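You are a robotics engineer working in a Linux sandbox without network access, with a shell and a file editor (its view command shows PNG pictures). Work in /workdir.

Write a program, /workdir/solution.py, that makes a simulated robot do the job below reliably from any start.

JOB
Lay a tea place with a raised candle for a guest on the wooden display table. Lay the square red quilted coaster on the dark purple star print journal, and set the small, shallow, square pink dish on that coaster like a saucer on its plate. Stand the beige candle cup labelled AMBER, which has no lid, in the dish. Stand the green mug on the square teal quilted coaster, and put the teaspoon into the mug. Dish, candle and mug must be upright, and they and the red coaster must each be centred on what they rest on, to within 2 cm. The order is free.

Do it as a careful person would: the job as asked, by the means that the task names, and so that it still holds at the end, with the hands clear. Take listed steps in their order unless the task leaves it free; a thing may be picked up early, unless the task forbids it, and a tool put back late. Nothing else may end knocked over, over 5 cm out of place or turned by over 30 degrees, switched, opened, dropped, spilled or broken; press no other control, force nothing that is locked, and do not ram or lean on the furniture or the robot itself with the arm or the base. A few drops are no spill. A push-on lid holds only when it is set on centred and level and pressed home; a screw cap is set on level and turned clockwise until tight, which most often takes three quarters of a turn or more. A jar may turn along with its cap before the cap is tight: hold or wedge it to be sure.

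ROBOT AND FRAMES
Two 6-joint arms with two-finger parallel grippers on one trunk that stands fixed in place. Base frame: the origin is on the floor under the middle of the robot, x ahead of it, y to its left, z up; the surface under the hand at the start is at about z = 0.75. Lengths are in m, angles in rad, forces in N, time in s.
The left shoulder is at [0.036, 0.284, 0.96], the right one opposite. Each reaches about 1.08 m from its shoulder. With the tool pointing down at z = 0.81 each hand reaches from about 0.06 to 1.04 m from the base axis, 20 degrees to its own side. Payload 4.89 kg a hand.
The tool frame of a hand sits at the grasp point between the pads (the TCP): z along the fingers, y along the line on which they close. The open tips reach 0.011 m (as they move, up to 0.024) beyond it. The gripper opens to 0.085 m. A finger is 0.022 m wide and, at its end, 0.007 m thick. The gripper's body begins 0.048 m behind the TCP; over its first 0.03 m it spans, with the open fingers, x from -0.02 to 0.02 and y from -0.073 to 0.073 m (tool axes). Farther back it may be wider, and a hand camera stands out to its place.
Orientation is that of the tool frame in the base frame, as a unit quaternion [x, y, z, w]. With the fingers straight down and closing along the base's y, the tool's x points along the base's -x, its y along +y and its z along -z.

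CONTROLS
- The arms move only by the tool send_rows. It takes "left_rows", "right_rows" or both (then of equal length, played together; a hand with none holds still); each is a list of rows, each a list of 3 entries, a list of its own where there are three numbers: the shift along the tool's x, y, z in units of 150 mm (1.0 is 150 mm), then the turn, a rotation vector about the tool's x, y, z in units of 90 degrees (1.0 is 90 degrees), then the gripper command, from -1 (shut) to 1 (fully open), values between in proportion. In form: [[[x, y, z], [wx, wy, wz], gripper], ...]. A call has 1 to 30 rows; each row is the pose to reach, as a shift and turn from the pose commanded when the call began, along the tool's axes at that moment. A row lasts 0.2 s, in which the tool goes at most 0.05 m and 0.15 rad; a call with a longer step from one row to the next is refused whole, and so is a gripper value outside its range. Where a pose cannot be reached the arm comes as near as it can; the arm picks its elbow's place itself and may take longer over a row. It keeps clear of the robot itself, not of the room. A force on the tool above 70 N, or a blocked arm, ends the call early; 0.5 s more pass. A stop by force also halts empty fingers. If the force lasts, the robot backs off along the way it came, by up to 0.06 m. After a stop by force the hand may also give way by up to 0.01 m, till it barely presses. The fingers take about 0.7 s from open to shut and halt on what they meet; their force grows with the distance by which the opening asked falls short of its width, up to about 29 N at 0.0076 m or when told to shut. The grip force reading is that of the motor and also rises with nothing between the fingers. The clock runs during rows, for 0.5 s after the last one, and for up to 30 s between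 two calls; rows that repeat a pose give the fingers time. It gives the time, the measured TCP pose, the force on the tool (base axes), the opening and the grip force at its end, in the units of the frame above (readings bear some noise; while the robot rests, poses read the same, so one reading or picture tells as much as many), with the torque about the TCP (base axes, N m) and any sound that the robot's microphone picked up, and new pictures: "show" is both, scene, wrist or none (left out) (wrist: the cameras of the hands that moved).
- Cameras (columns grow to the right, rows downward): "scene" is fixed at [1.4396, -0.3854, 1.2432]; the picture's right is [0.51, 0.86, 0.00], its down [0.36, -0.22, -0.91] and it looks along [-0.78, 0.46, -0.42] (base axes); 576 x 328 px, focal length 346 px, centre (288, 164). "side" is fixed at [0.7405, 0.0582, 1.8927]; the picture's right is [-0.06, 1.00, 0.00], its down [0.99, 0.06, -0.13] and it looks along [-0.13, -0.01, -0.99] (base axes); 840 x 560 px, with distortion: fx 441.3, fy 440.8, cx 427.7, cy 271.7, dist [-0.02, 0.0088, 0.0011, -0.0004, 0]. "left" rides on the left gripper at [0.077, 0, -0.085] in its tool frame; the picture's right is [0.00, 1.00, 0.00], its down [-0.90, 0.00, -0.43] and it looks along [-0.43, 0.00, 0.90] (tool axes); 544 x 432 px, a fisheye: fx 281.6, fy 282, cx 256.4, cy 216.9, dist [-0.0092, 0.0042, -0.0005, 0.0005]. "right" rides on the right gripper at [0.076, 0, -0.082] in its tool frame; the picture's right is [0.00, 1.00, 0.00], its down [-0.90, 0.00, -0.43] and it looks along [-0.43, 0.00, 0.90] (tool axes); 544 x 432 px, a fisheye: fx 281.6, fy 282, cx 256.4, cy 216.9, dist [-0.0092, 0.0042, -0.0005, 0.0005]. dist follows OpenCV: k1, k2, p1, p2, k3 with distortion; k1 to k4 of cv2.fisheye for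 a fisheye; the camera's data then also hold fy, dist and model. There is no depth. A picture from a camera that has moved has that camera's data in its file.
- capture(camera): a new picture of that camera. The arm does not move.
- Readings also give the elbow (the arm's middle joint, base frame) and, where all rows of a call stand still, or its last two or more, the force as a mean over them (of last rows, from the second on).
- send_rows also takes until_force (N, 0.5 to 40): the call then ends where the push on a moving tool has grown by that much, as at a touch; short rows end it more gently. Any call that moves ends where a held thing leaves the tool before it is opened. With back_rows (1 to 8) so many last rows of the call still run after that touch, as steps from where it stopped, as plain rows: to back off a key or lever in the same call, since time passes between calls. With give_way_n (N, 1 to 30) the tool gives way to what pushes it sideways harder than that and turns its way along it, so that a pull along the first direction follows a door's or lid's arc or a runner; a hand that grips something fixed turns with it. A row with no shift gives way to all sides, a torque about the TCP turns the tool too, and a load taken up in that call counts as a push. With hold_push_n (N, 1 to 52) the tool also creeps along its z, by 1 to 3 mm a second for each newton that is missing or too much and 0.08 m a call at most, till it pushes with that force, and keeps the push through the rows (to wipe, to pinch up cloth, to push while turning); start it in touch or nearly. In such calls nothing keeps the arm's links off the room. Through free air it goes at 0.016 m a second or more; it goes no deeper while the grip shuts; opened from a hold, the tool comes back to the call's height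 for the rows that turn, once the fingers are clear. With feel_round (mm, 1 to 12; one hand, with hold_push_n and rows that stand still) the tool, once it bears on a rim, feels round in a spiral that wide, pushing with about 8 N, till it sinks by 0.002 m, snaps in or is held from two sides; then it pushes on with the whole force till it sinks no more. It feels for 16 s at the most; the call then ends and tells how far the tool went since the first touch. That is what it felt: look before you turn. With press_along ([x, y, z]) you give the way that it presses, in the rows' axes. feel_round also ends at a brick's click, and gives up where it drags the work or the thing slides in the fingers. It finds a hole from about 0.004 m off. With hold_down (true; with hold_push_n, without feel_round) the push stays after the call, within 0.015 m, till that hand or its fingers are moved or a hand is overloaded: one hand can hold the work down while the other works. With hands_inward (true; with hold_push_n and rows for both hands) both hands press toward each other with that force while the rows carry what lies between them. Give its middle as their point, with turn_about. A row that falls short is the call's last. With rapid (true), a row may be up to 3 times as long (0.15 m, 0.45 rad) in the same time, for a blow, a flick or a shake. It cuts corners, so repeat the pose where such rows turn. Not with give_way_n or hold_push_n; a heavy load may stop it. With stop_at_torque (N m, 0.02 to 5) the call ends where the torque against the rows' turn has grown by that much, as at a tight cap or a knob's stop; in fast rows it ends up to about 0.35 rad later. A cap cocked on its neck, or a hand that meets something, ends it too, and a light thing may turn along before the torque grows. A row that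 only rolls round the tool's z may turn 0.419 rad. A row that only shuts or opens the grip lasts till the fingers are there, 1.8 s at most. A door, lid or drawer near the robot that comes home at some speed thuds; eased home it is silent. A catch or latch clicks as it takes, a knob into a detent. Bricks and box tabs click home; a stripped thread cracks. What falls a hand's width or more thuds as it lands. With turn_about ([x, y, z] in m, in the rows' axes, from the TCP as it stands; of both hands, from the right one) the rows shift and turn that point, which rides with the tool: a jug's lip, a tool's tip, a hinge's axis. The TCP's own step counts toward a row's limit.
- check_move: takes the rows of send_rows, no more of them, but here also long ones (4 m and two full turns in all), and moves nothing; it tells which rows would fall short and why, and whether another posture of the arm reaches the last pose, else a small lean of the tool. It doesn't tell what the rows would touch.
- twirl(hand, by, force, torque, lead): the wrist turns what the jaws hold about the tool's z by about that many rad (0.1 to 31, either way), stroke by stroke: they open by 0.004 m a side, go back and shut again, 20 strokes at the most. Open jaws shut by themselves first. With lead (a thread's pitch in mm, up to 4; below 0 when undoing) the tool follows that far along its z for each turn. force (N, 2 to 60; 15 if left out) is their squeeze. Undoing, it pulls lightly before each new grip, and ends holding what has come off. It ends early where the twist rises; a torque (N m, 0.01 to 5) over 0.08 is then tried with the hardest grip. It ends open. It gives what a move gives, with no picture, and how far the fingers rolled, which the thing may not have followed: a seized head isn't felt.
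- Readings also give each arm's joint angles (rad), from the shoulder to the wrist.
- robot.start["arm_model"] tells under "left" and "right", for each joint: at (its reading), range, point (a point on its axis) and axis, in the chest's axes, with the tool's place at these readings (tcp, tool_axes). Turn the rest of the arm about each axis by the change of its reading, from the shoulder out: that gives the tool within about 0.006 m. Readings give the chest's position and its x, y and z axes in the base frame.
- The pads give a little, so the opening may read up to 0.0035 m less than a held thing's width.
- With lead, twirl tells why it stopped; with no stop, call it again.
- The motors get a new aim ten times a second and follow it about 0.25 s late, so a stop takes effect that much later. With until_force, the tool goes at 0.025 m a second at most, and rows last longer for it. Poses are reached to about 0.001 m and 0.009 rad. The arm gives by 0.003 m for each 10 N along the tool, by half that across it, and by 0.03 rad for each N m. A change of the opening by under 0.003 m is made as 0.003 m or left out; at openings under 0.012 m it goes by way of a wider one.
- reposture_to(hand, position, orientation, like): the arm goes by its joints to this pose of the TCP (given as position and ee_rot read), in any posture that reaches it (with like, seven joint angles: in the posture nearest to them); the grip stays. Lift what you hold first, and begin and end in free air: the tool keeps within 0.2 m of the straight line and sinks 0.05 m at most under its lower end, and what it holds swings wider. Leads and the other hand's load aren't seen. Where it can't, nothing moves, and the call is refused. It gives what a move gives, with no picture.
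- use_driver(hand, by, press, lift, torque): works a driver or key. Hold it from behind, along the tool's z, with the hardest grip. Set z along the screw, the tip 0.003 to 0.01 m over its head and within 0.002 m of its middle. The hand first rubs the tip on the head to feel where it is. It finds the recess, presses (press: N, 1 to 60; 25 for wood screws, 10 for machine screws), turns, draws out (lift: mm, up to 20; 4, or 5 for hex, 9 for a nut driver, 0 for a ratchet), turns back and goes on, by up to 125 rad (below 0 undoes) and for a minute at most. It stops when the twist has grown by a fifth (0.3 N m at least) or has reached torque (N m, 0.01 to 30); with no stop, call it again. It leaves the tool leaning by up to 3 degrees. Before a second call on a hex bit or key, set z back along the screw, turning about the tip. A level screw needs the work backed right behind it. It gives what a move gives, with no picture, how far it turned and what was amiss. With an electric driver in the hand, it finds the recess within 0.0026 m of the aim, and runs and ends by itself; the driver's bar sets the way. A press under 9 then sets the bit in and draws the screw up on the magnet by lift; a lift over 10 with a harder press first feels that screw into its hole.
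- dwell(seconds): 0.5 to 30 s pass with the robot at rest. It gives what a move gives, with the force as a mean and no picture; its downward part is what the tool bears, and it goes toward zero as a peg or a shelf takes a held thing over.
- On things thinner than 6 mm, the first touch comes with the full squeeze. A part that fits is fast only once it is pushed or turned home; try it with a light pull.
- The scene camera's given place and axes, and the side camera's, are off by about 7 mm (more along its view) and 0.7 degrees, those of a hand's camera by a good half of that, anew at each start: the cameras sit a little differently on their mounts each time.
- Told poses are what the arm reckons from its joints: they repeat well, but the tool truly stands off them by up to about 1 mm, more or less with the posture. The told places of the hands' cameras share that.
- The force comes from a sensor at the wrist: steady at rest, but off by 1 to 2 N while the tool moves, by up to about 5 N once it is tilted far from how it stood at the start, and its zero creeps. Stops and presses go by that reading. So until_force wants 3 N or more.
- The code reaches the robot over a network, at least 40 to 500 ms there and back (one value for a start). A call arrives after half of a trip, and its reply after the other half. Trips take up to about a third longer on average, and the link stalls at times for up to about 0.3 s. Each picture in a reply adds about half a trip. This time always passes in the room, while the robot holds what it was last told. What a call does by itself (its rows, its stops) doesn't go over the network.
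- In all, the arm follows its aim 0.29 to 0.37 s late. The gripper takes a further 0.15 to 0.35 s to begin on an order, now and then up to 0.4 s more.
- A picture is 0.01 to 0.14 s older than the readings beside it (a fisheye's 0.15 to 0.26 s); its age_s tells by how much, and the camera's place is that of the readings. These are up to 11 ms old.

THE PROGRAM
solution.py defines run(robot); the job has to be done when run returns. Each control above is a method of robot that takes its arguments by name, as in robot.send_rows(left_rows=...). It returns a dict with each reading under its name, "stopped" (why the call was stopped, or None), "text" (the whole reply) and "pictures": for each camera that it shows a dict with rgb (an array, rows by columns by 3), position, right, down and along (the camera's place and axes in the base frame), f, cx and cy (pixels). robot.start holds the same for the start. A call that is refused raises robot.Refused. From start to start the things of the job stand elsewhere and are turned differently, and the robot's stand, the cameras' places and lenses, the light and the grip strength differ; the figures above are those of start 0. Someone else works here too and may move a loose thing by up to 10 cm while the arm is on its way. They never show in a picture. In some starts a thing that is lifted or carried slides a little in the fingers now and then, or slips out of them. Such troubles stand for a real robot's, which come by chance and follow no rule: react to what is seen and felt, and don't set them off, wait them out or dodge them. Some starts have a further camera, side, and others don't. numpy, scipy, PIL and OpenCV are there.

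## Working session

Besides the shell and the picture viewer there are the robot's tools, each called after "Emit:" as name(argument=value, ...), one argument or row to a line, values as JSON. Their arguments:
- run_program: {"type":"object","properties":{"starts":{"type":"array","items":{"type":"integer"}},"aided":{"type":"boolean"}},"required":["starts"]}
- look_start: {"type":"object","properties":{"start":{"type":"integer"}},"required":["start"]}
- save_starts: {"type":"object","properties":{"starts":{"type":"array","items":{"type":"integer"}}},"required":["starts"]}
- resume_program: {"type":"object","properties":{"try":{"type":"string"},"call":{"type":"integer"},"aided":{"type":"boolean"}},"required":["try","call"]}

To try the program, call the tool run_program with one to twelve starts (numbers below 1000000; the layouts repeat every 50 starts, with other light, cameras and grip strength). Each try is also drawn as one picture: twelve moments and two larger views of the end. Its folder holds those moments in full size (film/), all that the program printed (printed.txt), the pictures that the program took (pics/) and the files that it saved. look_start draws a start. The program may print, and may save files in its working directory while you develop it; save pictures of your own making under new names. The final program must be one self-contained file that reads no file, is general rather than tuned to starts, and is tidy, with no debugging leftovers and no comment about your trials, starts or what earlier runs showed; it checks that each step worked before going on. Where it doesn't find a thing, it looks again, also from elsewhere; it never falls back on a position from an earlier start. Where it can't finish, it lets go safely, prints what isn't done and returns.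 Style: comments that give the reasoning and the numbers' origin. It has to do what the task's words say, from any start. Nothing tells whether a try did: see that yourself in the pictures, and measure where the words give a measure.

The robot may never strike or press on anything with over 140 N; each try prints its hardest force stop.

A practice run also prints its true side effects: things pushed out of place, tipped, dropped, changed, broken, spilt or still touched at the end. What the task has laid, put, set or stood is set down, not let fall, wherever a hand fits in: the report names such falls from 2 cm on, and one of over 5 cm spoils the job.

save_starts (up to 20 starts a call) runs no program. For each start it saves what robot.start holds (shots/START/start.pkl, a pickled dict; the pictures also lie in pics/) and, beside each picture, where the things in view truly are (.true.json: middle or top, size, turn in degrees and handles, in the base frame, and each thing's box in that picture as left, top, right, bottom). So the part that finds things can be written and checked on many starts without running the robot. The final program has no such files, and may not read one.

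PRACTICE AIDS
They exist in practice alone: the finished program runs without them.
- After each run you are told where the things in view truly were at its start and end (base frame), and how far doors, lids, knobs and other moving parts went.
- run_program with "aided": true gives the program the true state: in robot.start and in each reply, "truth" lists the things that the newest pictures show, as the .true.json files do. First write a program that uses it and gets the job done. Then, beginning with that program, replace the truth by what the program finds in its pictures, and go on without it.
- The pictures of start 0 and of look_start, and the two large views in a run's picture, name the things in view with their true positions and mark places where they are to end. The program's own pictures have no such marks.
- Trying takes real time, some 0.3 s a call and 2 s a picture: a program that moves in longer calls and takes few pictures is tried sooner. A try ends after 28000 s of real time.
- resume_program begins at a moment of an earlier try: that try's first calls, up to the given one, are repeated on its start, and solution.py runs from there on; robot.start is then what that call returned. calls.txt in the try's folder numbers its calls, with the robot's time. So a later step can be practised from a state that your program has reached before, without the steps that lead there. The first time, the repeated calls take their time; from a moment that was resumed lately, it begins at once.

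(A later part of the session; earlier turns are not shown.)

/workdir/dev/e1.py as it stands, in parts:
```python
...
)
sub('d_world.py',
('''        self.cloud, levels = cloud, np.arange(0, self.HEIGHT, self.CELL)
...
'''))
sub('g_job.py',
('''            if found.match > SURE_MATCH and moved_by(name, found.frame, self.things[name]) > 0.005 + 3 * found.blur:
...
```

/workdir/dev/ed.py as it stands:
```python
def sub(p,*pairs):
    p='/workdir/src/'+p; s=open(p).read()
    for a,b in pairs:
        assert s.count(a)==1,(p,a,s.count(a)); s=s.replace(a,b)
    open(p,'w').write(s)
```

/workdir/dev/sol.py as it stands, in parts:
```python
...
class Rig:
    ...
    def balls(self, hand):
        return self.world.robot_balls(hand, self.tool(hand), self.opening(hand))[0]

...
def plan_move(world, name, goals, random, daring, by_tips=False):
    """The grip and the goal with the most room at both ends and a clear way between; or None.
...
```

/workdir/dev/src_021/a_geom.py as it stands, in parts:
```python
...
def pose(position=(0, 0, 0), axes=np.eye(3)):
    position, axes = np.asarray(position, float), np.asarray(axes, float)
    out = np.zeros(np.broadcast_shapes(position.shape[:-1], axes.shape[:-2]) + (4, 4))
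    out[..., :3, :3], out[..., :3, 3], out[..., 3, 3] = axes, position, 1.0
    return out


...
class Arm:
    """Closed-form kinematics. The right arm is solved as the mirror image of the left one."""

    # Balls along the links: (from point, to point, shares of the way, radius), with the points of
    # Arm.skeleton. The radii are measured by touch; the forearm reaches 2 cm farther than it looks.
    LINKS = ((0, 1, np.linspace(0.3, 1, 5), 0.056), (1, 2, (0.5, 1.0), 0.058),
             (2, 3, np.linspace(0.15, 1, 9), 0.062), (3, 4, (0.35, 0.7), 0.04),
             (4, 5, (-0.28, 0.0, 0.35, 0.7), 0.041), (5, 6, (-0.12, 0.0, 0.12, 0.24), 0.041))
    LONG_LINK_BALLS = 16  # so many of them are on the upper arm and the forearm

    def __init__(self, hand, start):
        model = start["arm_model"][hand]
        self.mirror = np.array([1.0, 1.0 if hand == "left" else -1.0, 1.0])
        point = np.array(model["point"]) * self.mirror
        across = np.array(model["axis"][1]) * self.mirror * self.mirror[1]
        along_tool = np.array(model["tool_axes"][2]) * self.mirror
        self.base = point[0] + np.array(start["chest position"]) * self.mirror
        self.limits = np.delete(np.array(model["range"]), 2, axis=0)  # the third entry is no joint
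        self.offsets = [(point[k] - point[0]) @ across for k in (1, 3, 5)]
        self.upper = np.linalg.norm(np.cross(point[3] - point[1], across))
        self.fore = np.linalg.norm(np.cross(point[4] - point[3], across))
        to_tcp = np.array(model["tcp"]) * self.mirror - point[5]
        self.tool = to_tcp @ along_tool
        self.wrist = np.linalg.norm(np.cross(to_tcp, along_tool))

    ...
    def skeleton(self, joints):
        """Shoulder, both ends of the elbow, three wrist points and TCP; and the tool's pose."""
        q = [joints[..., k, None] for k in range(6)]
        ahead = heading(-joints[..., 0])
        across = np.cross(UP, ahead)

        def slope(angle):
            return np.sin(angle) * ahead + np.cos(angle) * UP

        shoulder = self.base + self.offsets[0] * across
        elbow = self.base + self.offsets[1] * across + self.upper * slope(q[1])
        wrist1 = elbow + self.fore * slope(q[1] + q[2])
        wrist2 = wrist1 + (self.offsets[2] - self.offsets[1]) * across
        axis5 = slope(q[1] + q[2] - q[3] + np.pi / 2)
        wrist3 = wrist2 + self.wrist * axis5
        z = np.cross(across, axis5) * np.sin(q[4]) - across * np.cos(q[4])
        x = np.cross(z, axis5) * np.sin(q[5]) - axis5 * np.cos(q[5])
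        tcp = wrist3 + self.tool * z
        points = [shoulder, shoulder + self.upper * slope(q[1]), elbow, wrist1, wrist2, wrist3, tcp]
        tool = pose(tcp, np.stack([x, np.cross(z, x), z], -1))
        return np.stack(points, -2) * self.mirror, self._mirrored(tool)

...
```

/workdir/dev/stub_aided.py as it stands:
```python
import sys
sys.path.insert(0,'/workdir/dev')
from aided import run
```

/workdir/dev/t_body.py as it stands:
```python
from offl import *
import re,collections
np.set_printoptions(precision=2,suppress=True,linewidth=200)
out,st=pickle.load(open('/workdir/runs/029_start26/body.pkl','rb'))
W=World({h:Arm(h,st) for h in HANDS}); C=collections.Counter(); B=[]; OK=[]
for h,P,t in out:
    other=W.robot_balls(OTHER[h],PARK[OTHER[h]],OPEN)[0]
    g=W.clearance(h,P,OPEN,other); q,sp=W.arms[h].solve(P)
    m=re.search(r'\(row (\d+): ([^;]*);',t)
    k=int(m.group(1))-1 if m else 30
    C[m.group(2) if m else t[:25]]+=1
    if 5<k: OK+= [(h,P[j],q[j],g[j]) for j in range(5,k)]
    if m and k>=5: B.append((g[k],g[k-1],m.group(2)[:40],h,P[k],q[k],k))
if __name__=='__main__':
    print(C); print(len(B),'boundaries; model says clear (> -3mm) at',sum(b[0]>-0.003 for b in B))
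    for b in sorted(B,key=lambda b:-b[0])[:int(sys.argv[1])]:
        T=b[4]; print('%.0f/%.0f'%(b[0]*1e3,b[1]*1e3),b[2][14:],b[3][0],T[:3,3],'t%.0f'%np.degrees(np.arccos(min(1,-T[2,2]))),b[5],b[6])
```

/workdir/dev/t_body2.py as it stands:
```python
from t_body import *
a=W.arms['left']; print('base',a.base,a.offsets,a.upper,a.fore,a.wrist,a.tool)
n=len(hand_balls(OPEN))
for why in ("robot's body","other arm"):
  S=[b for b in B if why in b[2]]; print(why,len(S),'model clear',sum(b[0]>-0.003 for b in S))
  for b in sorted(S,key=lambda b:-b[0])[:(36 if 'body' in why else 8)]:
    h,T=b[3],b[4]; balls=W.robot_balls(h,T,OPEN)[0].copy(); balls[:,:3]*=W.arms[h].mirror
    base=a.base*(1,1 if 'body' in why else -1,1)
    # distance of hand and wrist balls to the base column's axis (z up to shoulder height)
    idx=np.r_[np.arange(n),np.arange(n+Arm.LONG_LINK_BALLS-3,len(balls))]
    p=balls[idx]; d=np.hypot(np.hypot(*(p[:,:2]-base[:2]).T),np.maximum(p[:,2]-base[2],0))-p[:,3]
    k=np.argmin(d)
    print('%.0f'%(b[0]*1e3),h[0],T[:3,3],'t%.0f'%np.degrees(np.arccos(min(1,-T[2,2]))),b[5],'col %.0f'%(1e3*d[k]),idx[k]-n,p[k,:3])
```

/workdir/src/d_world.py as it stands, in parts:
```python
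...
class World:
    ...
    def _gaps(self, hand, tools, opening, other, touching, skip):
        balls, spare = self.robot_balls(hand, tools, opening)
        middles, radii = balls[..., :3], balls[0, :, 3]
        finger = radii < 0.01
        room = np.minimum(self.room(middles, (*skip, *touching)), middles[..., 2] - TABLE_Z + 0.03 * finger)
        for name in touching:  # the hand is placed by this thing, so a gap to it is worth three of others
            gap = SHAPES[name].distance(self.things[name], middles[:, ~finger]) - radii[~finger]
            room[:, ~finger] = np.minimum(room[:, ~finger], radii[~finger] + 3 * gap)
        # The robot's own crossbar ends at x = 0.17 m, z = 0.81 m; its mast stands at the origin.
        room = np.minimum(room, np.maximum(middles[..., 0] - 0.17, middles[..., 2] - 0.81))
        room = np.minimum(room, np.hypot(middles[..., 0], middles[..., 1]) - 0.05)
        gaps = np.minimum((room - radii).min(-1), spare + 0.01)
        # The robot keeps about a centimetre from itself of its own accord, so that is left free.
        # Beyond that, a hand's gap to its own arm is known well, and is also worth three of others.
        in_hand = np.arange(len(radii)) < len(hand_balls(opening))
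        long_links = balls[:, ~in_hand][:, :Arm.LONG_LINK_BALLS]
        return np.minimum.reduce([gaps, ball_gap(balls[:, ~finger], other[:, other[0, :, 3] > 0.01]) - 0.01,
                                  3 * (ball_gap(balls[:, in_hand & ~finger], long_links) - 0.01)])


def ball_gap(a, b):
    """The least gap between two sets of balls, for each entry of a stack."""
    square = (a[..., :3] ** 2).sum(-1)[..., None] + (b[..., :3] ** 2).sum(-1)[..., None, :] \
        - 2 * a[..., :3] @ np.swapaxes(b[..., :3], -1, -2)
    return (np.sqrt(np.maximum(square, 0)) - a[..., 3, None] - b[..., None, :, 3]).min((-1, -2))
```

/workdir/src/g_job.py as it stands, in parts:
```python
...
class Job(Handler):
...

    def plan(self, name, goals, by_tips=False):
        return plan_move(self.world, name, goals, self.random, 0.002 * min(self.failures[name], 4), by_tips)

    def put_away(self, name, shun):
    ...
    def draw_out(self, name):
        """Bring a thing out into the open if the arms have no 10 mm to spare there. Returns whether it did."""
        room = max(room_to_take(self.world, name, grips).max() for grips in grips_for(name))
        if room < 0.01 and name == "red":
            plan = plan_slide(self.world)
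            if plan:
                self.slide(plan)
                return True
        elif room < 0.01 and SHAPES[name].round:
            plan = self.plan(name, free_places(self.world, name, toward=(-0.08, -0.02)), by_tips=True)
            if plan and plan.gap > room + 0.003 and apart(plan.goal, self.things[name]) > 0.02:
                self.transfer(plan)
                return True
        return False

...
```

```bash
cd /workdir/dev; cat > e2.py <<'EOF'
from ed import sub
sub('a_geom.py',
('''    LINKS = ((0, 1, np.linspace(0.3, 1, 5), 0.056), (1, 2, (0.5, 1.0), 0.058),
''','''    LINKS = ((0, 7, (0.0, 1.0), 0.077), (0, 1, np.linspace(0.3, 1, 5), 0.056), (1, 2, (0.5, 1.0), 0.058),
'''),
('''    LONG_LINK_BALLS = 16  # so many of them are on the upper arm and the forearm
''','''    LONG_LINK_BALLS = 18  # so many of them are on the shoulder, the upper arm and the forearm
'''),
('''        self.offsets = [''','''        self.limits[2, 1] = 2.79  # by check_move, the wrist meets the shoulder before the elbow's own end
        self.offsets = ['''),
('''"""Shoulder, both ends of the elbow, three wrist points and TCP; and the tool's pose."""''',
 '''"""Shoulder, both ends of the elbow, three wrist points, TCP and base; and the tool's pose."""'''),
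('''wrist1, wrist2, wrist3, tcp]
''','''wrist1, wrist2, wrist3, tcp, self.base + 0 * tcp]
'''))
sub('d_world.py',
('''3 * (ball_gap(balls[:, in_hand & ~finger], long_links) - 0.01)])''','''3 * (ball_gap(balls[:, in_hand], long_links) - 0.01)])'''))
sub('g_job.py',
('''    def plan(self, name, goals, by_tips=False):
        return plan_move(self.world, name, goals, self.random, 0.002 * min(self.failures[name], 4), by_tips)
''','''    def doubt(self, name):
        """By how much the model of the room and the arms is mistrusted after failures with a thing."""
        return 0.002 * min(self.failures[name], 4)

    def plan(self, name, goals, by_tips=False):
        return plan_move(self.world, name, goals, self.random, self.doubt(name), by_tips)
'''),
('''        if room < 0.01 and name == "red":
''','''        if room < 0.01 + self.doubt(name) and name == "red":
'''))
EOF
PYTHONPATH=. python3 e2.py && python3 build.py && python3 t_body2.py | cut -c1-110 | awk 'NR<14 || /other/{print; if(/other/)f=4; next} f-->0'; cat feas.py; python3 - <<'EOF'
from t_body import *
g=np.array([o[3] for o in OK]); print('ok poses',len(g),'model refuses',(g<-0.003).mean())
EOF
```

```text
base [0.06 0.42 0.96] [np.float64(-0.13804190000000002), np.float64(-0.007027300000000006), np.float64(-0.1339
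robot's body 373 model clear 6
26 r [ 0.18 -0.48  0.85] t45 [-0.56 -0.21  2.64  1.82  2.1  -0.62] col 92 -15 [0.15 0.44 0.85]
13 l [0.16 0.4  1.  ] t45 [-0.07 -0.56  2.36  1.12  2.02 -0.5 ] col 91 -26 [0.13 0.36 1.  ]
9 l [0.46 0.24 0.78] t45 [-0.12  0.87  2.72  4.3   1.19  2.73] col 92 17 [0.21 0.43 0.88]
3 r [ 0.46 -0.32  0.78] t45 [-0.1   0.92  2.73  4.44  1.56 -0.01] col 84 17 [0.21 0.43 0.88]
0 l [0.3  0.47 0.85] t45 [-1.47 -0.34  2.69  1.66  1.17 -2.7 ] col 123 17 [0.08 0.55 1.09]
-2 l [0.18 0.2  0.85] t30 [-0.04 -0.56  2.74  1.8   1.2   0.75] col 104 17 [0.16 0.42 1.1 ]
-6 r [ 0.21 -0.25  0.85] t45 [-0.43 -0.34  2.68  1.61  1.24 -2.79] col 127 17 [0.19 0.47 1.09]
-10 l [0.18 0.08 0.81] t15 [ 1.04  0.12  2.55  2.77  1.81 -1.98] col 176 16 [0.16 0.24 1.07]
-10 l [ 0.21 -0.04  0.81] t15 [ 0.98  0.3   2.37  2.93  1.57 -0.01] col 234 15 [0.2  0.2  1.09]
-10 l [0.21 0.13 0.81] t0 [ 0.67 -0.04  2.62  2.59  1.57 -1.53] col 150 16 [0.19 0.31 1.09]
-11 l [0.24 0.17 0.78] t30 [ 0.85  0.26  2.45  2.4   2.   -0.92] col 209 15 [0.21 0.24 1.09]
other arm 31 model clear 9
18 l [ 0.18 -0.18  1.  ] t30 [0.97 0.34 1.56 1.67 1.1  1.08] col 224 -26 [ 0.17 -0.23  1.  ]
14 l [ 0.21 -0.17  1.1 ] t30 [ 1.29  0.41  1.2   1.38  2.04 -1.08] col 269 -1 [ 0.14 -0.23  1.16]
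14 l [ 0.36 -0.16  0.85] t45 [1.15 0.65 1.8  2.68 2.33 1.23] col 225 24 [ 0.17 -0.19  1.04]
12 r [0.21 0.18 1.  ] t0 [1.12 0.32 1.57 1.89 1.57 3.02] col 233 -21 [ 0.15 -0.2   1.03]
from t_ghost import *
cloud,T0,_=cloud_of(os.environ.get('CL','016_start12'))
for sh,f in solids(T0): cloud=cloud[sh.distance(f,cloud[:,:3])>0.035]
OFF=pickle.load(open('offs.pkl','rb'))
def world(n):
    s=load(n); T=truth(n); off=np.append(OFF.get(n,(0,0)),0)
    w=World({h:Arm(h,s) for h in HANDS}); Q=cloud+np.append(off,0)
    w.map_clutter(Q[(Q[:,:2]>AREA_LOW).all(-1)&(Q[:,:2]<AREA_HIGH).all(-1)]); w.things.update(true_frames(T)); w.off=off
    w.top=Delaunay([f[:2,3] for f in w.things.values()],qhull_options='QJ'); return w
def short(w,p): return desc(w,p).split(' az')[0]+(' w' if p and p.name=='dish' and p.width<0.01 else '')
if __name__=='__main__':
  for n in map(int,sys.argv[1:]):
    w=world(n); rnd=np.random.default_rng(0); out=[]; t=time.time(); c=w.things['candle'][:2,3].copy()
    for name in SUPPORT:
        x=''
        for _ in range(3):
            room=max(room_to_take(w,name,g).max() for g in grips_for(name)); s=None
            if room<0.01 and name=='red': s=plan_slide(w)
            elif room<0.01 and SHAPES[name].round:
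                s=plan_move(w,name,free_places(w,name,toward=(-0.08,-0.02)),rnd,0.0,True)
                x+='<%s>'%desc(w,s)
                if s and not (s.gap>room+0.003 and apart(s.goal,w.things[name])>0.02): s=None
            if s is None: break
            x+='(%.0f>%s)'%(room*1000,np.round((s.goal-w.things[name])[:2,3]*100).astype(int)); w.things[name]=s.goal
        p=plan_move(w,name,goals_for(name,w.things),rnd,0.0)
        out.append('%s%s %s'%(name[0].upper(),x,short(w,p)))
        w.things[name]=p.goal if p else goals_for(name,w.things)[0][0]
    print('%2d'%n,'|'.join(out).replace('  ',' '),np.round(c*100).astype(int),np.round(w.off[:2]*100).astype(int),flush=True)
ok poses 12815 model refuses 0.050253609051892315
```

```bash
cd /workdir/dev; export OMP_NUM_THREADS=1; python3 feas.py $(seq 0 2 38) > f1.txt 2>&1 & cd /workdir/dev; OMP_NUM_THREADS=1 python3 feas.py $(seq 1 2 39) > f2.txt 2>&1; wait; sort -n f1.txt f2.txt | sed 's/  */ /g' | cut -c1-150
```

```text
 0 R(3>[ 0 -5]) b g19 t 0 |M r g28 t 0 |D l g10 t50 w|C<l g11 t58f az7 w66>(-6>[-7 -2]) l g28 t40f|S l g32 t28f [106 15] [0 0]
 1 R b g14 t 0 |M r g28 t 0 |D r g35 t 0 |C l g43 t15f|S r g32 t28f [90 14] [5 0]
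 2 R b g12 t 0 |M r g28 t 0 |D r g37 t30 w|C l g32 t40 |S r g32 t28f [103 10] [5 0]
 3 R(3>[0 1]) b g12 t 0 |M l g29 t 0 |D r g30 t15 |C l g25 t55 |S r g32 t28f [101 11] [0 0]
 4 R b g24 t 0 |M r g28 t 0 |D r g27 t15 w|C r g33 t15 |S r g32 t28f [84 7] [-5 -5]
 5 R b g12 t 0 |M r g28 t 0 |D r g35 t 0 |C r g32 t40f|S r g32 t28f [95 10] [-10 0]
 6 R b g18 t 0 |M r g28 t 0 |D r g22 t 0 |C l g24 t15 |S r g32 t28f [95 15] [5 0]
 7 R b g21 t 0 |M r g29 t 0 |D l g38 t15 w|C l g22 t55f|S l g32 t28f [99 22] [0 5]
 8 R b g12 t 0 |M r g26 t 0 |D r g35 t 0 |C l g25 t15 |S r g32 t28f [80 12] [-5 -5]
 9 R b g24 t 0 |M r g23 t 0 |D r g30 t15f|C l g35 t15 |S r g32 t28f [96 15] [5 5]
10 R b g18 t 0 |M l g29 t 0 |D l g30 t 0 w|C l g24 t30 |S r g32 t28f [89 23] [0 5]
11 R(-2>[1 2]) b g18 t 0 |M l g29 t 0 |D r g13 t44 w|C l g30 t15 |S l g32 t28f [86 10] [ 0 -5]
12 R b g24 t 0 |M l g29 t 0 |D r g30 t 0 |C<l g 4 t58 az2 w66>(-10>[-7 -2]) l g25 t48f|S l g24 t10 [106 14] [0 0]
13 R(5>[ 0 -2]) b g20 t 0 |M r g29 t 0 |D r g16 t 0 w|C l g24 t55 |S r g32 t28f [101 8] [ 0 -5]
14 R b g24 t 0 |M r g28 t 0 |D r g30 t30 w|C l g12 t30 |S r g32 t28f [96 18] [5 0]
15 R b g24 t 0 |M r g28 t 0 |D r g35 t 0 |C<l g 4 t58 az-3 w66>(-11>[-7 -2]) r g30 t40 |S r g32 t28f [106 7] [ 0 -5]
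16 R b g24 t 0 |M r g26 t 0 |D r g30 t 0 |C r g30 t15 |S r g32 t28f [86 10] [-5 -5]
17 R b g17 t 0 |M l g29 t 0 |D r g15 t15f w|C l g25 t48 |S l g29 t10f [100 12] [0 0]
18 R b g24 t 0 |M l g29 t 0 |D r g27 t 0 |C r g25 t40 |S l g28 t28f [94 14] [-5 0]
19 R(-27>[ 3 -5]) b g14 t 0 |M l g29 t 0 |D r g29 t 0 w|C r g32 t30 |S l g32 t28 [89 15] [-15 5]
20 R b g23 t 0 |M r g28 t 0 |D r g24 t 0 |C r g20 t55 |S r g32 t28f [98 13] [ 0 -5]
21 R b g24 t 0 |M l g29 t 0 |D l g35 t 0 |C l g31 t 0 |S r g32 t28f [84 15] [0 0]
22 R b g17 t 0 |M r g28 t 0 |D r g35 t 0 |C<l g21 t58 az28 w66>(6>[-7 -2]) l g36 t40f|S r g32 t28f [104 13] [0 0]
23 R b g 8 t 0 |M l g29 t 0 |D r g20 t15 w|C<l g23 t58f az21 w66>(6>[-7 -2]) l g31 t40f|S l g32 t28f [105 10] [0 0]
24 R b g24 t 0 |M r g28 t 0 |D r g31 t 0 |C l g25 t55 |S l g32 t28f [98 10] [-10 0]
25 R b g17 t 0 |M r g28 t 0 |D r g35 t 0 |C l g13 t61 |S r g32 t28f [104 11] [0 0]
26 R(-53>[ 2 -2]) b g12 t 0 |M r g28 t 0 |D r g20 t15 w|C r g41 t 0 |S r g32 t28f [61 16] [-15 5]
27 R b g24 t 0 |M r g28 t 0 |D r g32 t30 w|C<l g-0 t58 az18 w66>(-21>[-7 -2]) l g31 t48 |S l g32 t28f [107 11] [0 0]
28 R b g17 t 0 |M r g28 t 0 |D r g35 t 0 |C l g27 t30 |S l g32 t28f [95 10] [0 0]
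29 R b g13 t 0 |M l g29 t 0 |D r g25 t30 w|C r g32 t30f|S r g31 t28 [88 15] [-5 0]
30 R b g11 t 0 |M r g28 t 0 |D r g26 t 0 |C l g30 t 0 |S l g32 t28 [83 11] [ 0 -5]
31 R(2>[ 0 -2]) b g16 t 0 |M r g28 t 0 |D r g20 t 0 w|C l g23 t55 |S r g32 t28f [101 9] [ 0 -5]
32 R b g20 t 0 |M l g29 t 0 |D r g32 t 0 w|C l g40 t15 |S r g32 t28f [90 17] [0 5]
33 R b g13 t 0 |M r g28 t 0 |D l g22 t44 w|C l g25 t30f|S r g32 t28f [95 16] [5 0]
34 R b g24 t 0 |M l g29 t 0 |D r g35 t 0 |C r g39 t40f|S l g32 t28f [93 12] [-15 -5]
35 R b g24 t 0 |M r g23 t 0 |D r g23 t 0 |C r g28 t30 |S r g32 t28f [92 11] [ 0 -5]
36 R(-38>[ 4 -2]) b g15 t 0 |M r g28 t 0 |D l g19 t15 w|C l g27 t30f|S l g19 t10f [86 23] [-10 10]
37 R b g24 t 0 |M r g29 t 0 |D r g37 t 0 w|C l g25 t15 |S r g32 t28f [84 22] [-5 5]
38 R(-7>[ 9 -3]) b g13 t 0 |M r g28 t 0 |D r g35 t 0 |C r g28 t30 |S r g32 t28f [90 14] [-5 0]
39 R b g24 t 0 |M r g28 t 0 |D r g25 t30 w|C l g26 t15f|S l g 6 t28f [90 14] [0 0]
```

```bash
cd /workdir/dev; cp stub_aided.py ../solution.py
```

```text
(no output)
```

Emit:
run_program(
  starts=[26,34,35,36,37,38,39,19,27],
  aided=true,
)

```text
start 26: the program ran to its end; ended at 496 s after 248 calls; force stops 0; side effects: none; picture: runs/030_start26/film.png
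truly, at the start (base frame, m): quilted blossom print coaster middle [0.3, 0.24, 0.752], turned -90.0 degrees; cloth-bound star print journal middle [0.477, 0.238, 0.758], turned -9.0 degrees; pin dish middle [0.906, 0.002, 0.761], turned 26.0 degrees; scented candle middle [0.612, 0.155, 0.794], turned 75.0 degrees; mug middle [0.395, -0.116, 0.797], turned -90.0 degrees; quilted tiger print coaster middle [0.337, 0.035, 0.752], turned 176.0 degrees; teaspoon middle [0.455, -0.276, 0.757], turned 85.0 degrees; ticket roll middle [0.55, -0.05, 0.778], turned -90.0 degrees; thank-you card middle [0.54, -0.2, 0.75], turned -88.0 degrees; quilted tiger print clutch middle [0.691, 0.561, 1.034], turned -93.0 degrees; embossing press lever middle [0.806, -0.36, 1.013], turned to -0.0 degrees (shut 0.0, open 58.0); security tag pin middle [0.665, -0.292, 0.765], turned -90.0 degrees; thank-you card middle [0.54, -0.31, 0.75], turned -92.0 degrees; ticket printer print key middle [0.816, -0.168, 0.842], slid to -0.0 (shut 0.0, open 0.002); security tag middle [0.665, -0.3, 0.76], turned -90.0 degrees; brass tag tray middle [0.665, -0.34, 0.759], turned -90.0 degrees
truly, at the end (base frame, m): quilted blossom print coaster middle [0.476, 0.237, 0.768], turned -99.0 degrees; cloth-bound star print journal middle [0.477, 0.238, 0.758], turned -9.0 degrees; pin dish middle [0.476, 0.237, 0.782], turned 82.0 degrees; scented candle middle [0.478, 0.237, 0.819], turned 69.0 degrees; mug middle [0.338, 0.027, 0.802], turned -75.0 degrees; quilted tiger print coaster middle [0.337, 0.035, 0.752], turned 176.0 degrees; teaspoon middle [0.336, 0.029, 0.822], turned 101.0 degrees; folded orange grove print pyjama shorts middle [0.366, 0.499, 0.802], turned -92.0 degrees; folded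 orange grove print pyjama shorts middle [0.361, 0.496, 0.781], turned -90.0 degrees; quilted tiger print clutch middle [0.691, 0.561, 1.034], turned -93.0 degrees; folded orange grove print pyjama shorts middle [0.356, 0.499, 0.76], turned -92.0 degrees; gift tag middle [0.51, -0.46, 0.75], turned -90.0 degrees; wrapped lemon print soap bar middle [0.53, -0.59, 0.765], turned -86.0 degrees; thank-you card middle [0.54, -0.31, 0.75], turned -92.0 degrees; gift tag middle [0.59, -0.46, 0.75], turned -87.0 degrees
truly, parts that move: embossing press lever turns from 0 (shut) to 58 (open) degrees: -0 at the start, -0 to -0 on the way, -0 at the end; ticket printer print key slides from 0 (shut) to 2 (open) mm: -0 at the start, -0 to -0 on the way, -0 at the end; ticket printer lid turns from 0 (shut) to 105 (open) degrees: -0 at the start, -0 to -0 on the way, -0 at the end; ticket printer power dial turns from 0 (shut) to 90 (open) degrees: 0 at the start, 0 to 0 on the way, 0 at the end; embossing press ram slides from 0 (shut) to 27 (open) mm: -0 at the start, -0 to -0 on the way, -0 at the end
left [] t 495

start 34: the program ran to its end; ended at 486 s after 219 calls; force stops 0; side effects: none; picture: runs/030_start34/film.png
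truly, at the start (base frame, m): quilted blossom print coaster middle [0.336, 0.123, 0.752], turned -10.0 degrees; cloth-bound star print journal middle [0.56, 0.13, 0.758], turned 5.0 degrees; pin dish middle [0.827, -0.043, 0.761], turned -78.0 degrees; scented candle middle [0.934, 0.121, 0.794], turned 84.0 degrees; mug middle [0.489, -0.036, 0.797], turned -90.0 degrees; quilted tiger print coaster middle [0.284, -0.192, 0.752], turned -177.0 degrees; teaspoon middle [0.481, -0.228, 0.757], turned 7.0 degrees; embossing press lever middle [0.806, -0.46, 1.013], turned to -0.0 degrees (shut 0.0, open 58.0); quilted tiger print clutch middle [0.691, 0.461, 1.034], turned -93.0 degrees; ticket roll middle [0.55, -0.15, 0.778], turned -90.0 degrees; thank-you card middle [0.54, -0.3, 0.75], turned -88.0 degrees; ticket printer print key middle [0.816, -0.268, 0.842], slid to -0.0 (shut 0.0, open 0.002); security tag pin middle [0.665, -0.392, 0.765], turned -90.0 degrees; thank-you card middle [0.54, -0.41, 0.75], turned -92.0 degrees; security tag middle [0.665, -0.4, 0.76], turned -90.0 degrees; folded orange grove print pyjama shorts middle [0.366, 0.399, 0.802], turned -92.0 degrees
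truly, at the end (base frame, m): quilted blossom print coaster middle [0.56, 0.131, 0.768], turned -25.0 degrees; cloth-bound star print journal middle [0.56, 0.13, 0.758], turned 5.0 degrees; pin dish middle [0.56, 0.131, 0.782], turned -25.0 degrees; scented candle middle [0.559, 0.131, 0.819], turned 44.0 degrees; mug middle [0.279, -0.2, 0.802], turned -132.0 degrees; quilted tiger print coaster middle [0.284, -0.192, 0.752], turned -177.0 degrees; teaspoon middle [0.281, -0.2, 0.823], turned 47.0 degrees; folded orange grove print pyjama shorts middle [0.366, 0.399, 0.802], turned -92.0 degrees; quilted tiger print clutch middle [0.691, 0.461, 1.034], turned -93.0 degrees; folded orange grove print pyjama shorts middle [0.361, 0.396, 0.781], turned -90.0 degrees; folded orange grove print pyjama shorts middle [0.356, 0.399, 0.76], turned -92.0 degrees; folded orange grove print pyjama top middle [0.424, 0.711, 0.829], turned -92.0 degrees; thank-you card middle [0.54, -0.41, 0.75], turned -92.0 degrees; gift tag middle [0.51, -0.56, 0.75], turned -90.0 degrees; folded orange grove print pyjama top middle [0.419, 0.714, 0.806], turned -94.0 degrees; star print scrunchie middle [0.594, 0.498, 0.765], turned -90.0 degrees
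truly, parts that move: embossing press lever turns from 0 (shut) to 58 (open) degrees: -0 at the start, -0 to -0 on the way, -0 at the end; ticket printer print key slides from 0 (shut) to 2 (open) mm: -0 at the start, -0 to -0 on the way, -0 at the end; ticket printer lid turns from 0 (shut) to 105 (open) degrees: -0 at the start, -0 to -0 on the way, -0 at the end; ticket printer power dial turns from 0 (shut) to 90 (open) degrees: 0 at the start, 0 to 0 on the way, 0 at the end
left [] t 485

start 35: the program ran to its end; ended at 454 s after 217 calls; force stops 0; side effects: none; picture: runs/030_start35/film.png
truly, at the start (base frame, m): quilted blossom print coaster middle [0.431, 0.148, 0.752], turned -17.0 degrees; cloth-bound star print journal middle [0.66, 0.078, 0.758], turned -86.0 degrees; pin dish middle [0.901, -0.091, 0.761], turned 174.0 degrees; scented candle middle [0.921, 0.106, 0.794], turned -135.0 degrees; mug middle [0.614, -0.142, 0.797], turned -90.0 degrees; quilted tiger print coaster middle [0.47, -0.05, 0.752], turned -90.0 degrees; teaspoon middle [0.46, -0.31, 0.757], turned 141.0 degrees; folded orange grove print pyjama shorts middle [0.516, 0.399, 0.802], turned -92.0 degrees; thank-you card middle [0.69, -0.3, 0.75], turned -88.0 degrees; folded orange grove print pyjama shorts middle [0.511, 0.396, 0.781], turned -90.0 degrees; ticket roll middle [0.7, -0.15, 0.778], turned -90.0 degrees; thank-you card middle [0.69, -0.41, 0.75], turned -92.0 degrees; folded orange grove print pyjama shorts middle [0.506, 0.399, 0.76], turned -92.0 degrees; embossing press lever middle [0.956, -0.46, 1.013], turned to -0.0 degrees (shut 0.0, open 58.0); security tag pin middle [0.815, -0.392, 0.765], turned -90.0 degrees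; quilted tiger print clutch middle [0.841, 0.461, 1.034], turned -93.0 degrees
truly, at the end (base frame, m): quilted blossom print coaster middle [0.658, 0.078, 0.768], turned -41.0 degrees; cloth-bound star print journal middle [0.66, 0.078, 0.758], turned -86.0 degrees; pin dish middle [0.658, 0.08, 0.782], turned -131.0 degrees; scented candle middle [0.658, 0.081, 0.819], turned -116.0 degrees; mug middle [0.473, -0.061, 0.802], turned -78.0 degrees; quilted tiger print coaster middle [0.47, -0.05, 0.752], turned -90.0 degrees; teaspoon middle [0.473, -0.06, 0.823], turned 104.0 degrees; folded orange grove print pyjama shorts middle [0.516, 0.399, 0.802], turned -92.0 degrees; folded orange grove print pyjama shorts middle [0.511, 0.396, 0.781], turned -90.0 degrees; folded orange grove print pyjama shorts middle [0.506, 0.399, 0.76], turned -92.0 degrees; folded orange grove print pyjama top middle [0.574, 0.711, 0.829], turned -92.0 degrees
truly, parts that move: embossing press lever turns from 0 (shut) to 58 (open) degrees: -0 at the start, -0 to -0 on the way, -0 at the end; ticket printer print key slides from 0 (shut) to 2 (open) mm: -0 at the start, -0 to -0 on the way, -0 at the end; ticket printer lid turns from 0 (shut) to 105 (open) degrees: -0 at the start, -0 to -0 on the way, -0 at the end; ticket printer power dial turns from 0 (shut) to 90 (open) degrees: 0 at the start, 0 to 0 on the way, 0 at the end; embossing press ram slides from 0 (shut) to 27 (open) mm: -0 at the start, -0 to -0 on the way, -0 at the end
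left [] t 453

start 36: the program ran to its end; ended at 456 s after 230 calls; force stops 0; side effects: none; picture: runs/030_start36/film.png
truly, at the start (base frame, m): quilted blossom print coaster middle [0.339, 0.297, 0.752], turned -66.0 degrees; cloth-bound star print journal middle [0.575, 0.271, 0.758], turned -160.0 degrees; pin dish middle [0.975, 0.054, 0.761], turned -80.0 degrees; scented candle middle [0.855, 0.233, 0.794], turned 2.0 degrees; mug middle [0.5, -0.027, 0.797], turned -90.0 degrees; quilted tiger print coaster middle [0.37, 0.1, 0.752], turned -90.0 degrees; teaspoon middle [0.403, -0.287, 0.757], turned 26.0 degrees; quilted tiger print clutch middle [0.741, 0.611, 1.034], turned -93.0 degrees; ticket roll middle [0.6, 0.0, 0.778], turned -90.0 degrees; embossing press lever middle [0.856, -0.31, 1.013], turned to -0.0 degrees (shut 0.0, open 58.0); thank-you card middle [0.59, -0.15, 0.75], turned -88.0 degrees; thank-you card middle [0.59, -0.26, 0.75], turned -92.0 degrees; quilted tiger print tote bag middle [0.826, 0.618, 1.053], turned -93.0 degrees; folded orange grove print pyjama shorts middle [0.416, 0.549, 0.802], turned -92.0 degrees; security tag pin middle [0.715, -0.242, 0.765], turned -90.0 degrees; security tag middle [0.715, -0.25, 0.76], turned -90.0 degrees
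truly, at the end (base frame, m): quilted blossom print coaster middle [0.575, 0.271, 0.768], turned -70.0 degrees; cloth-bound star print journal middle [0.575, 0.271, 0.758], turned -160.0 degrees; pin dish middle [0.575, 0.27, 0.782], turned 21.0 degrees; scented candle middle [0.574, 0.269, 0.819], turned 38.0 degrees; mug middle [0.369, 0.09, 0.802], turned -91.0 degrees; quilted tiger print coaster middle [0.37, 0.1, 0.752], turned -90.0 degrees; teaspoon middle [0.364, 0.092, 0.823], turned 75.0 degrees; folded orange grove print pyjama shorts middle [0.416, 0.549, 0.802], turned -92.0 degrees; folded orange grove print pyjama shorts middle [0.411, 0.546, 0.781], turned -90.0 degrees; folded orange grove print pyjama shorts middle [0.406, 0.549, 0.76], turned -92.0 degrees; gift tag middle [0.56, -0.41, 0.75], turned -90.0 degrees; quilted tiger print clutch middle [0.741, 0.611, 1.034], turned -93.0 degrees; wrapped lemon print soap bar middle [0.58, -0.54, 0.765], turned -86.0 degrees
truly, parts that move: embossing press lever turns from 0 (shut) to 58 (open) degrees: -0 at the start, -0 to -0 on the way, -0 at the end; ticket printer print key slides from 0 (shut) to 2 (open) mm: -0 at the start, -0 to -0 on the way, -0 at the end; ticket printer lid turns from 0 (shut) to 105 (open) degrees: -0 at the start, -0 to -0 on the way, -0 at the end; ticket printer power dial turns from 0 (shut) to 90 (open) degrees: 0 at the start, 0 to 0 on the way, 0 at the end; embossing press ram slides from 0 (shut) to 27 (open) mm: -0 at the start, -0 to -0 on the way, -0 at the end
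left [] t 455

start 37: the program ran to its end; ended at 766 s after 379 calls; force stops 0; side effects: none; picture: runs/030_start37/film.png
truly, at the start (base frame, m): quilted blossom print coaster middle [0.384, 0.221, 0.752], turned 179.0 degrees; cloth-bound star print journal middle [0.621, 0.163, 0.758], turned -120.0 degrees; pin dish middle [0.838, 0.043, 0.761], turned 111.0 degrees; scented candle middle [0.836, 0.217, 0.794], turned 8.0 degrees; mug middle [0.56, -0.029, 0.797], turned -90.0 degrees; quilted tiger print coaster middle [0.4, 0.05, 0.752], turned -163.0 degrees; teaspoon middle [0.458, -0.31, 0.757], turned -103.0 degrees; folded orange grove print pyjama shorts middle [0.466, 0.499, 0.802], turned -92.0 degrees; folded orange grove print pyjama shorts middle [0.461, 0.496, 0.781], turned -90.0 degrees; quilted tiger print clutch middle [0.791, 0.561, 1.034], turned -93.0 degrees; thank-you card middle [0.64, -0.2, 0.75], turned -88.0 degrees; thank-you card middle [0.64, -0.31, 0.75], turned -92.0 degrees; folded orange grove print pyjama shorts middle [0.456, 0.499, 0.76], turned -92.0 degrees; ticket roll middle [0.65, -0.05, 0.778], turned -90.0 degrees; embossing press lever middle [0.906, -0.36, 1.013], turned to -0.0 degrees (shut 0.0, open 58.0); security tag pin middle [0.765, -0.292, 0.765], turned -90.0 degrees
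truly, at the end (base frame, m): quilted blossom print coaster middle [0.622, 0.165, 0.768], turned 149.0 degrees; cloth-bound star print journal middle [0.621, 0.163, 0.758], turned -120.0 degrees; pin dish middle [0.622, 0.165, 0.782], turned 149.0 degrees; scented candle middle [0.621, 0.166, 0.819], turned 23.0 degrees; mug middle [0.4, 0.04, 0.802], turned -89.0 degrees; quilted tiger print coaster middle [0.4, 0.05, 0.752], turned -163.0 degrees; teaspoon middle [0.399, 0.075, 0.823], turned -90.0 degrees; folded orange grove print pyjama shorts middle [0.466, 0.499, 0.802], turned -92.0 degrees; folded orange grove print pyjama shorts middle [0.461, 0.496, 0.781], turned -90.0 degrees; folded orange grove print pyjama shorts middle [0.456, 0.499, 0.76], turned -92.0 degrees; gift tag middle [0.61, -0.46, 0.75], turned -90.0 degrees
truly, parts that move: embossing press lever turns from 0 (shut) to 58 (open) degrees: -0 at the start, -0 to -0 on the way, -0 at the end; ticket printer print key slides from 0 (shut) to 2 (open) mm: -0 at the start, -0 to -0 on the way, -0 at the end; ticket printer lid turns from 0 (shut) to 105 (open) degrees: -0 at the start, -0 to -0 on the way, -0 at the end; ticket printer power dial turns from 0 (shut) to 90 (open) degrees: 0 at the start, 0 to 0 on the way, 0 at the end
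red coaster: a move was refused: the rows must be a list of 1 to 30 entries
red coaster: a move was refused: the rows must be a list of 1 to 30 entries
red coaster: a move was refused: the rows must be a list of 1 to 30 entries
red coaster: a move was refused: the rows must be a list of 1 to 30 entries
left [] t 766

start 38: the program ran to its end; ended at 518 s after 234 calls; force stops 0; side effects: none; picture: runs/030_start38/film.png
truly, at the start (base frame, m): quilted blossom print coaster middle [0.416, 0.211, 0.752], turned 107.0 degrees; cloth-bound star print journal middle [0.656, 0.156, 0.758], turned 9.0 degrees; pin dish middle [0.844, -0.014, 0.761], turned -43.0 degrees; scented candle middle [0.901, 0.142, 0.794], turned -48.0 degrees; mug middle [0.511, -0.22, 0.797], turned -90.0 degrees; quilted tiger print coaster middle [0.47, 0.008, 0.752], turned -5.0 degrees; teaspoon middle [0.427, -0.368, 0.757], turned 148.0 degrees; embossing press lever middle [0.906, -0.41, 1.013], turned to -0.0 degrees (shut 0.0, open 58.0); folded orange grove print pyjama shorts middle [0.466, 0.449, 0.802], turned -92.0 degrees; quilted tiger print clutch middle [0.791, 0.511, 1.034], turned -93.0 degrees; folded orange grove print pyjama shorts middle [0.461, 0.446, 0.781], turned -90.0 degrees; thank-you card middle [0.64, -0.25, 0.75], turned -88.0 degrees; thank-you card middle [0.64, -0.36, 0.75], turned -92.0 degrees; security tag pin middle [0.765, -0.342, 0.765], turned -90.0 degrees; folded orange grove print pyjama shorts middle [0.456, 0.449, 0.76], turned -92.0 degrees; ticket roll middle [0.65, -0.1, 0.778], turned -90.0 degrees
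truly, at the end (base frame, m): quilted blossom print coaster middle [0.699, 0.159, 0.768], turned 107.0 degrees; cloth-bound star print journal middle [0.7, 0.159, 0.758], turned 17.0 degrees; pin dish middle [0.699, 0.158, 0.782], turned -73.0 degrees; scented candle middle [0.699, 0.158, 0.819], turned -76.0 degrees; mug middle [0.474, -0.011, 0.802], turned -84.0 degrees; quilted tiger print coaster middle [0.473, -0.002, 0.752], turned -9.0 degrees; teaspoon middle [0.473, -0.011, 0.823], turned 95.0 degrees; folded orange grove print pyjama shorts middle [0.466, 0.449, 0.802], turned -92.0 degrees; folded orange grove print pyjama shorts middle [0.461, 0.446, 0.781], turned -90.0 degrees; folded orange grove print pyjama shorts middle [0.456, 0.449, 0.76], turned -92.0 degrees; quilted tiger print clutch middle [0.791, 0.511, 1.034], turned -93.0 degrees; gift tag middle [0.61, -0.51, 0.75], turned -90.0 degrees
truly, parts that move: embossing press lever turns from 0 (shut) to 58 (open) degrees: -0 at the start, -0 to -0 on the way, -0 at the end; ticket printer print key slides from 0 (shut) to 2 (open) mm: -0 at the start, -0 to -0 on the way, -0 at the end; ticket printer lid turns from 0 (shut) to 105 (open) degrees: -0 at the start, -0 to -0 on the way, -0 at the end; ticket printer power dial turns from 0 (shut) to 90 (open) degrees: 0 at the start, 0 to 0 on the way, 0 at the end
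red coaster: stopped in row 3 (left hand): the held thing left the tool
mug: something has been moved
left [] t 517

start 39: the program ran to its end; ended at 435 s after 222 calls; force stops 0; side effects: none; picture: runs/030_start39/film.png
truly, at the start (base frame, m): quilted blossom print coaster middle [0.438, 0.196, 0.752], turned 150.0 degrees; cloth-bound star print journal middle [0.703, 0.183, 0.758], turned -170.0 degrees; pin dish middle [0.986, -0.012, 0.761], turned -23.0 degrees; scented candle middle [0.898, 0.14, 0.794], turned 81.0 degrees; mug middle [0.68, 0.001, 0.797], turned -90.0 degrees; quilted tiger print coaster middle [0.47, 0.0, 0.752], turned -90.0 degrees; teaspoon middle [0.496, -0.126, 0.757], turned -17.0 degrees; ticket roll middle [0.7, -0.1, 0.778], turned -90.0 degrees; thank-you card middle [0.69, -0.25, 0.75], turned -88.0 degrees; folded orange grove print pyjama shorts middle [0.516, 0.449, 0.802], turned -92.0 degrees; folded orange grove print pyjama shorts middle [0.511, 0.446, 0.781], turned -90.0 degrees; thank-you card middle [0.69, -0.36, 0.75], turned -92.0 degrees; folded orange grove print pyjama shorts middle [0.506, 0.449, 0.76], turned -92.0 degrees; security tag pin middle [0.815, -0.342, 0.765], turned -90.0 degrees; security tag middle [0.815, -0.35, 0.76], turned -90.0 degrees; quilted tiger print clutch middle [0.841, 0.511, 1.034], turned -93.0 degrees
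truly, at the end (base frame, m): quilted blossom print coaster middle [0.703, 0.184, 0.768], turned 130.0 degrees; cloth-bound star print journal middle [0.703, 0.183, 0.758], turned -170.0 degrees; pin dish middle [0.703, 0.185, 0.782], turned 40.0 degrees; scented candle middle [0.703, 0.183, 0.819], turned 106.0 degrees; mug middle [0.479, 0.0, 0.802], turned 0.0 degrees; quilted tiger print coaster middle [0.47, 0.0, 0.752], turned -90.0 degrees; teaspoon middle [0.454, -0.015, 0.823], turned 60.0 degrees; folded orange grove print pyjama shorts middle [0.516, 0.449, 0.802], turned -92.0 degrees; folded orange grove print pyjama shorts middle [0.511, 0.446, 0.781], turned -90.0 degrees; folded orange grove print pyjama shorts middle [0.506, 0.449, 0.76], turned -92.0 degrees
truly, parts that move: ticket printer print key slides from 0 (shut) to 2 (open) mm: -0 at the start, -0 to -0 on the way, -0 at the end; ticket printer lid turns from 0 (shut) to 105 (open) degrees: -0 at the start, -0 to -0 on the way, -0 at the end; ticket printer power dial turns from 0 (shut) to 90 (open) degrees: 0 at the start, 0 to 0 on the way, 0 at the end; embossing press lever turns from 0 (shut) to 58 (open) degrees: -0 at the start, -0 to -0 on the way, -0 at the end; embossing press ram slides from 0 (shut) to 27 (open) mm: -0 at the start, -0 to -0 on the way, -0 at the end
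left [] t 434

start 19: the program ran to its end; ended at 744 s after 307 calls; force stops 0; side effects: none; picture: runs/030_start19/film.png
truly, at the start (base frame, m): quilted blossom print coaster middle [0.315, 0.254, 0.752], turned -68.0 degrees; cloth-bound star print journal middle [0.52, 0.24, 0.758], turned -90.0 degrees; pin dish middle [0.854, 0.01, 0.761], turned 77.0 degrees; scented candle middle [0.89, 0.154, 0.794], turned 178.0 degrees; mug middle [0.585, 0.061, 0.797], turned -90.0 degrees; quilted tiger print coaster middle [0.326, 0.033, 0.752], turned 72.0 degrees; teaspoon middle [0.364, -0.242, 0.757], turned -85.0 degrees; quilted tiger print clutch middle [0.691, 0.561, 1.034], turned -93.0 degrees; ticket roll middle [0.55, -0.05, 0.778], turned -90.0 degrees; folded orange grove print pyjama shorts middle [0.366, 0.499, 0.802], turned -92.0 degrees; quilted tiger print tote bag middle [0.776, 0.568, 1.053], turned -93.0 degrees; folded orange grove print pyjama shorts middle [0.361, 0.496, 0.781], turned -90.0 degrees; thank-you card middle [0.54, -0.2, 0.75], turned -88.0 degrees; folded orange grove print pyjama shorts middle [0.356, 0.499, 0.76], turned -92.0 degrees
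truly, at the end (base frame, m): quilted blossom print coaster middle [0.518, 0.241, 0.768], turned -90.0 degrees; cloth-bound star print journal middle [0.52, 0.24, 0.758], turned -90.0 degrees; pin dish middle [0.518, 0.241, 0.782], turned 89.0 degrees; scented candle middle [0.518, 0.24, 0.819], turned -122.0 degrees; mug middle [0.319, 0.023, 0.802], turned -123.0 degrees; quilted tiger print coaster middle [0.326, 0.033, 0.752], turned 72.0 degrees; teaspoon middle [0.317, 0.024, 0.823], turned 56.0 degrees; folded orange grove print pyjama shorts middle [0.366, 0.499, 0.802], turned -92.0 degrees; folded orange grove print pyjama shorts middle [0.361, 0.496, 0.781], turned -90.0 degrees; quilted tiger print clutch middle [0.691, 0.561, 1.034], turned -93.0 degrees; folded orange grove print pyjama shorts middle [0.356, 0.499, 0.76], turned -92.0 degrees; gift tag middle [0.51, -0.46, 0.75], turned -90.0 degrees; wrapped lemon print soap bar middle [0.53, -0.59, 0.765], turned -86.0 degrees; thank-you card middle [0.54, -0.31, 0.75], turned -92.0 degrees; gift tag middle [0.59, -0.46, 0.75], turned -87.0 degrees; star print scrunchie middle [0.594, 0.598, 0.765], turned -90.0 degrees
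truly, parts that move: embossing press lever turns from 0 (shut) to 58 (open) degrees: -0 at the start, -0 to -0 on the way, -0 at the end; ticket printer print key slides from 0 (shut) to 2 (open) mm: -0 at the start, -0 to -0 on the way, -0 at the end; ticket printer lid turns from 0 (shut) to 105 (open) degrees: -0 at the start, -0 to -0 on the way, -0 at the end; ticket printer power dial turns from 0 (shut) to 90 (open) degrees: 0 at the start, 0 to 0 on the way, 0 at the end; embossing press ram slides from 0 (shut) to 27 (open) mm: -0 at the start, -0 to -0 on the way, -0 at the end
red coaster: there is no room to handle it
red coaster: there is no room to handle it
red coaster: there is no room to handle it
red coaster: there is no room to handle it
candle: something has been moved
left [] t 742

start 27: the program ran to its end; ended at 583 s after 248 calls; force stops 0; side effects: none; picture: runs/030_start27/film.png
truly, at the start (base frame, m): quilted blossom print coaster middle [0.439, 0.211, 0.752], turned -14.0 degrees; cloth-bound star print journal middle [0.693, 0.175, 0.758], turned -176.0 degrees; pin dish middle [0.997, -0.018, 0.761], turned -150.0 degrees; scented candle middle [1.073, 0.113, 0.794], turned 40.0 degrees; mug middle [0.82, -0.038, 0.797], turned -90.0 degrees; quilted tiger print coaster middle [0.43, 0.021, 0.752], turned -88.0 degrees; teaspoon middle [0.437, -0.231, 0.757], turned -143.0 degrees; ticket roll middle [0.7, -0.1, 0.778], turned -90.0 degrees; thank-you card middle [0.69, -0.25, 0.75], turned -88.0 degrees; thank-you card middle [0.69, -0.36, 0.75], turned -92.0 degrees; security tag pin middle [0.815, -0.342, 0.765], turned -90.0 degrees; folded orange grove print pyjama shorts middle [0.516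, 0.449, 0.802], turned -92.0 degrees; security tag middle [0.815, -0.35, 0.76], turned -90.0 degrees; folded orange grove print pyjama shorts middle [0.511, 0.446, 0.781], turned -90.0 degrees; ticket printer print key middle [0.966, -0.218, 0.842], slid to -0.0 (shut 0.0, open 0.002); embossing press lever middle [0.956, -0.41, 1.013], turned to -0.0 degrees (shut 0.0, open 58.0)
truly, at the end (base frame, m): quilted blossom print coaster middle [0.69, 0.177, 0.768], turned -55.0 degrees; cloth-bound star print journal middle [0.693, 0.175, 0.758], turned -176.0 degrees; pin dish middle [0.69, 0.177, 0.782], turned -146.0 degrees; scented candle middle [0.689, 0.178, 0.819], turned 90.0 degrees; mug middle [0.425, 0.014, 0.802], turned -133.0 degrees; quilted tiger print coaster middle [0.43, 0.021, 0.752], turned -88.0 degrees; teaspoon middle [0.449, 0.041, 0.823], turned -133.0 degrees; folded orange grove print pyjama shorts middle [0.516, 0.449, 0.802], turned -92.0 degrees; folded orange grove print pyjama shorts middle [0.511, 0.446, 0.781], turned -90.0 degrees; folded orange grove print pyjama shorts middle [0.506, 0.449, 0.76], turned -92.0 degrees
truly, parts that move: ticket printer print key slides from 0 (shut) to 2 (open) mm: -0 at the start, -0 to -0 on the way, -0 at the end; embossing press lever turns from 0 (shut) to 58 (open) degrees: -0 at the start, -0 to -0 on the way, -0 at the end; ticket printer lid turns from 0 (shut) to 105 (open) degrees: -0 at the start, -0 to -0 on the way, -0 at the end; ticket printer power dial turns from 0 (shut) to 90 (open) degrees: 0 at the start, 0 to 0 on the way, 0 at the end
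left [] t 582
```

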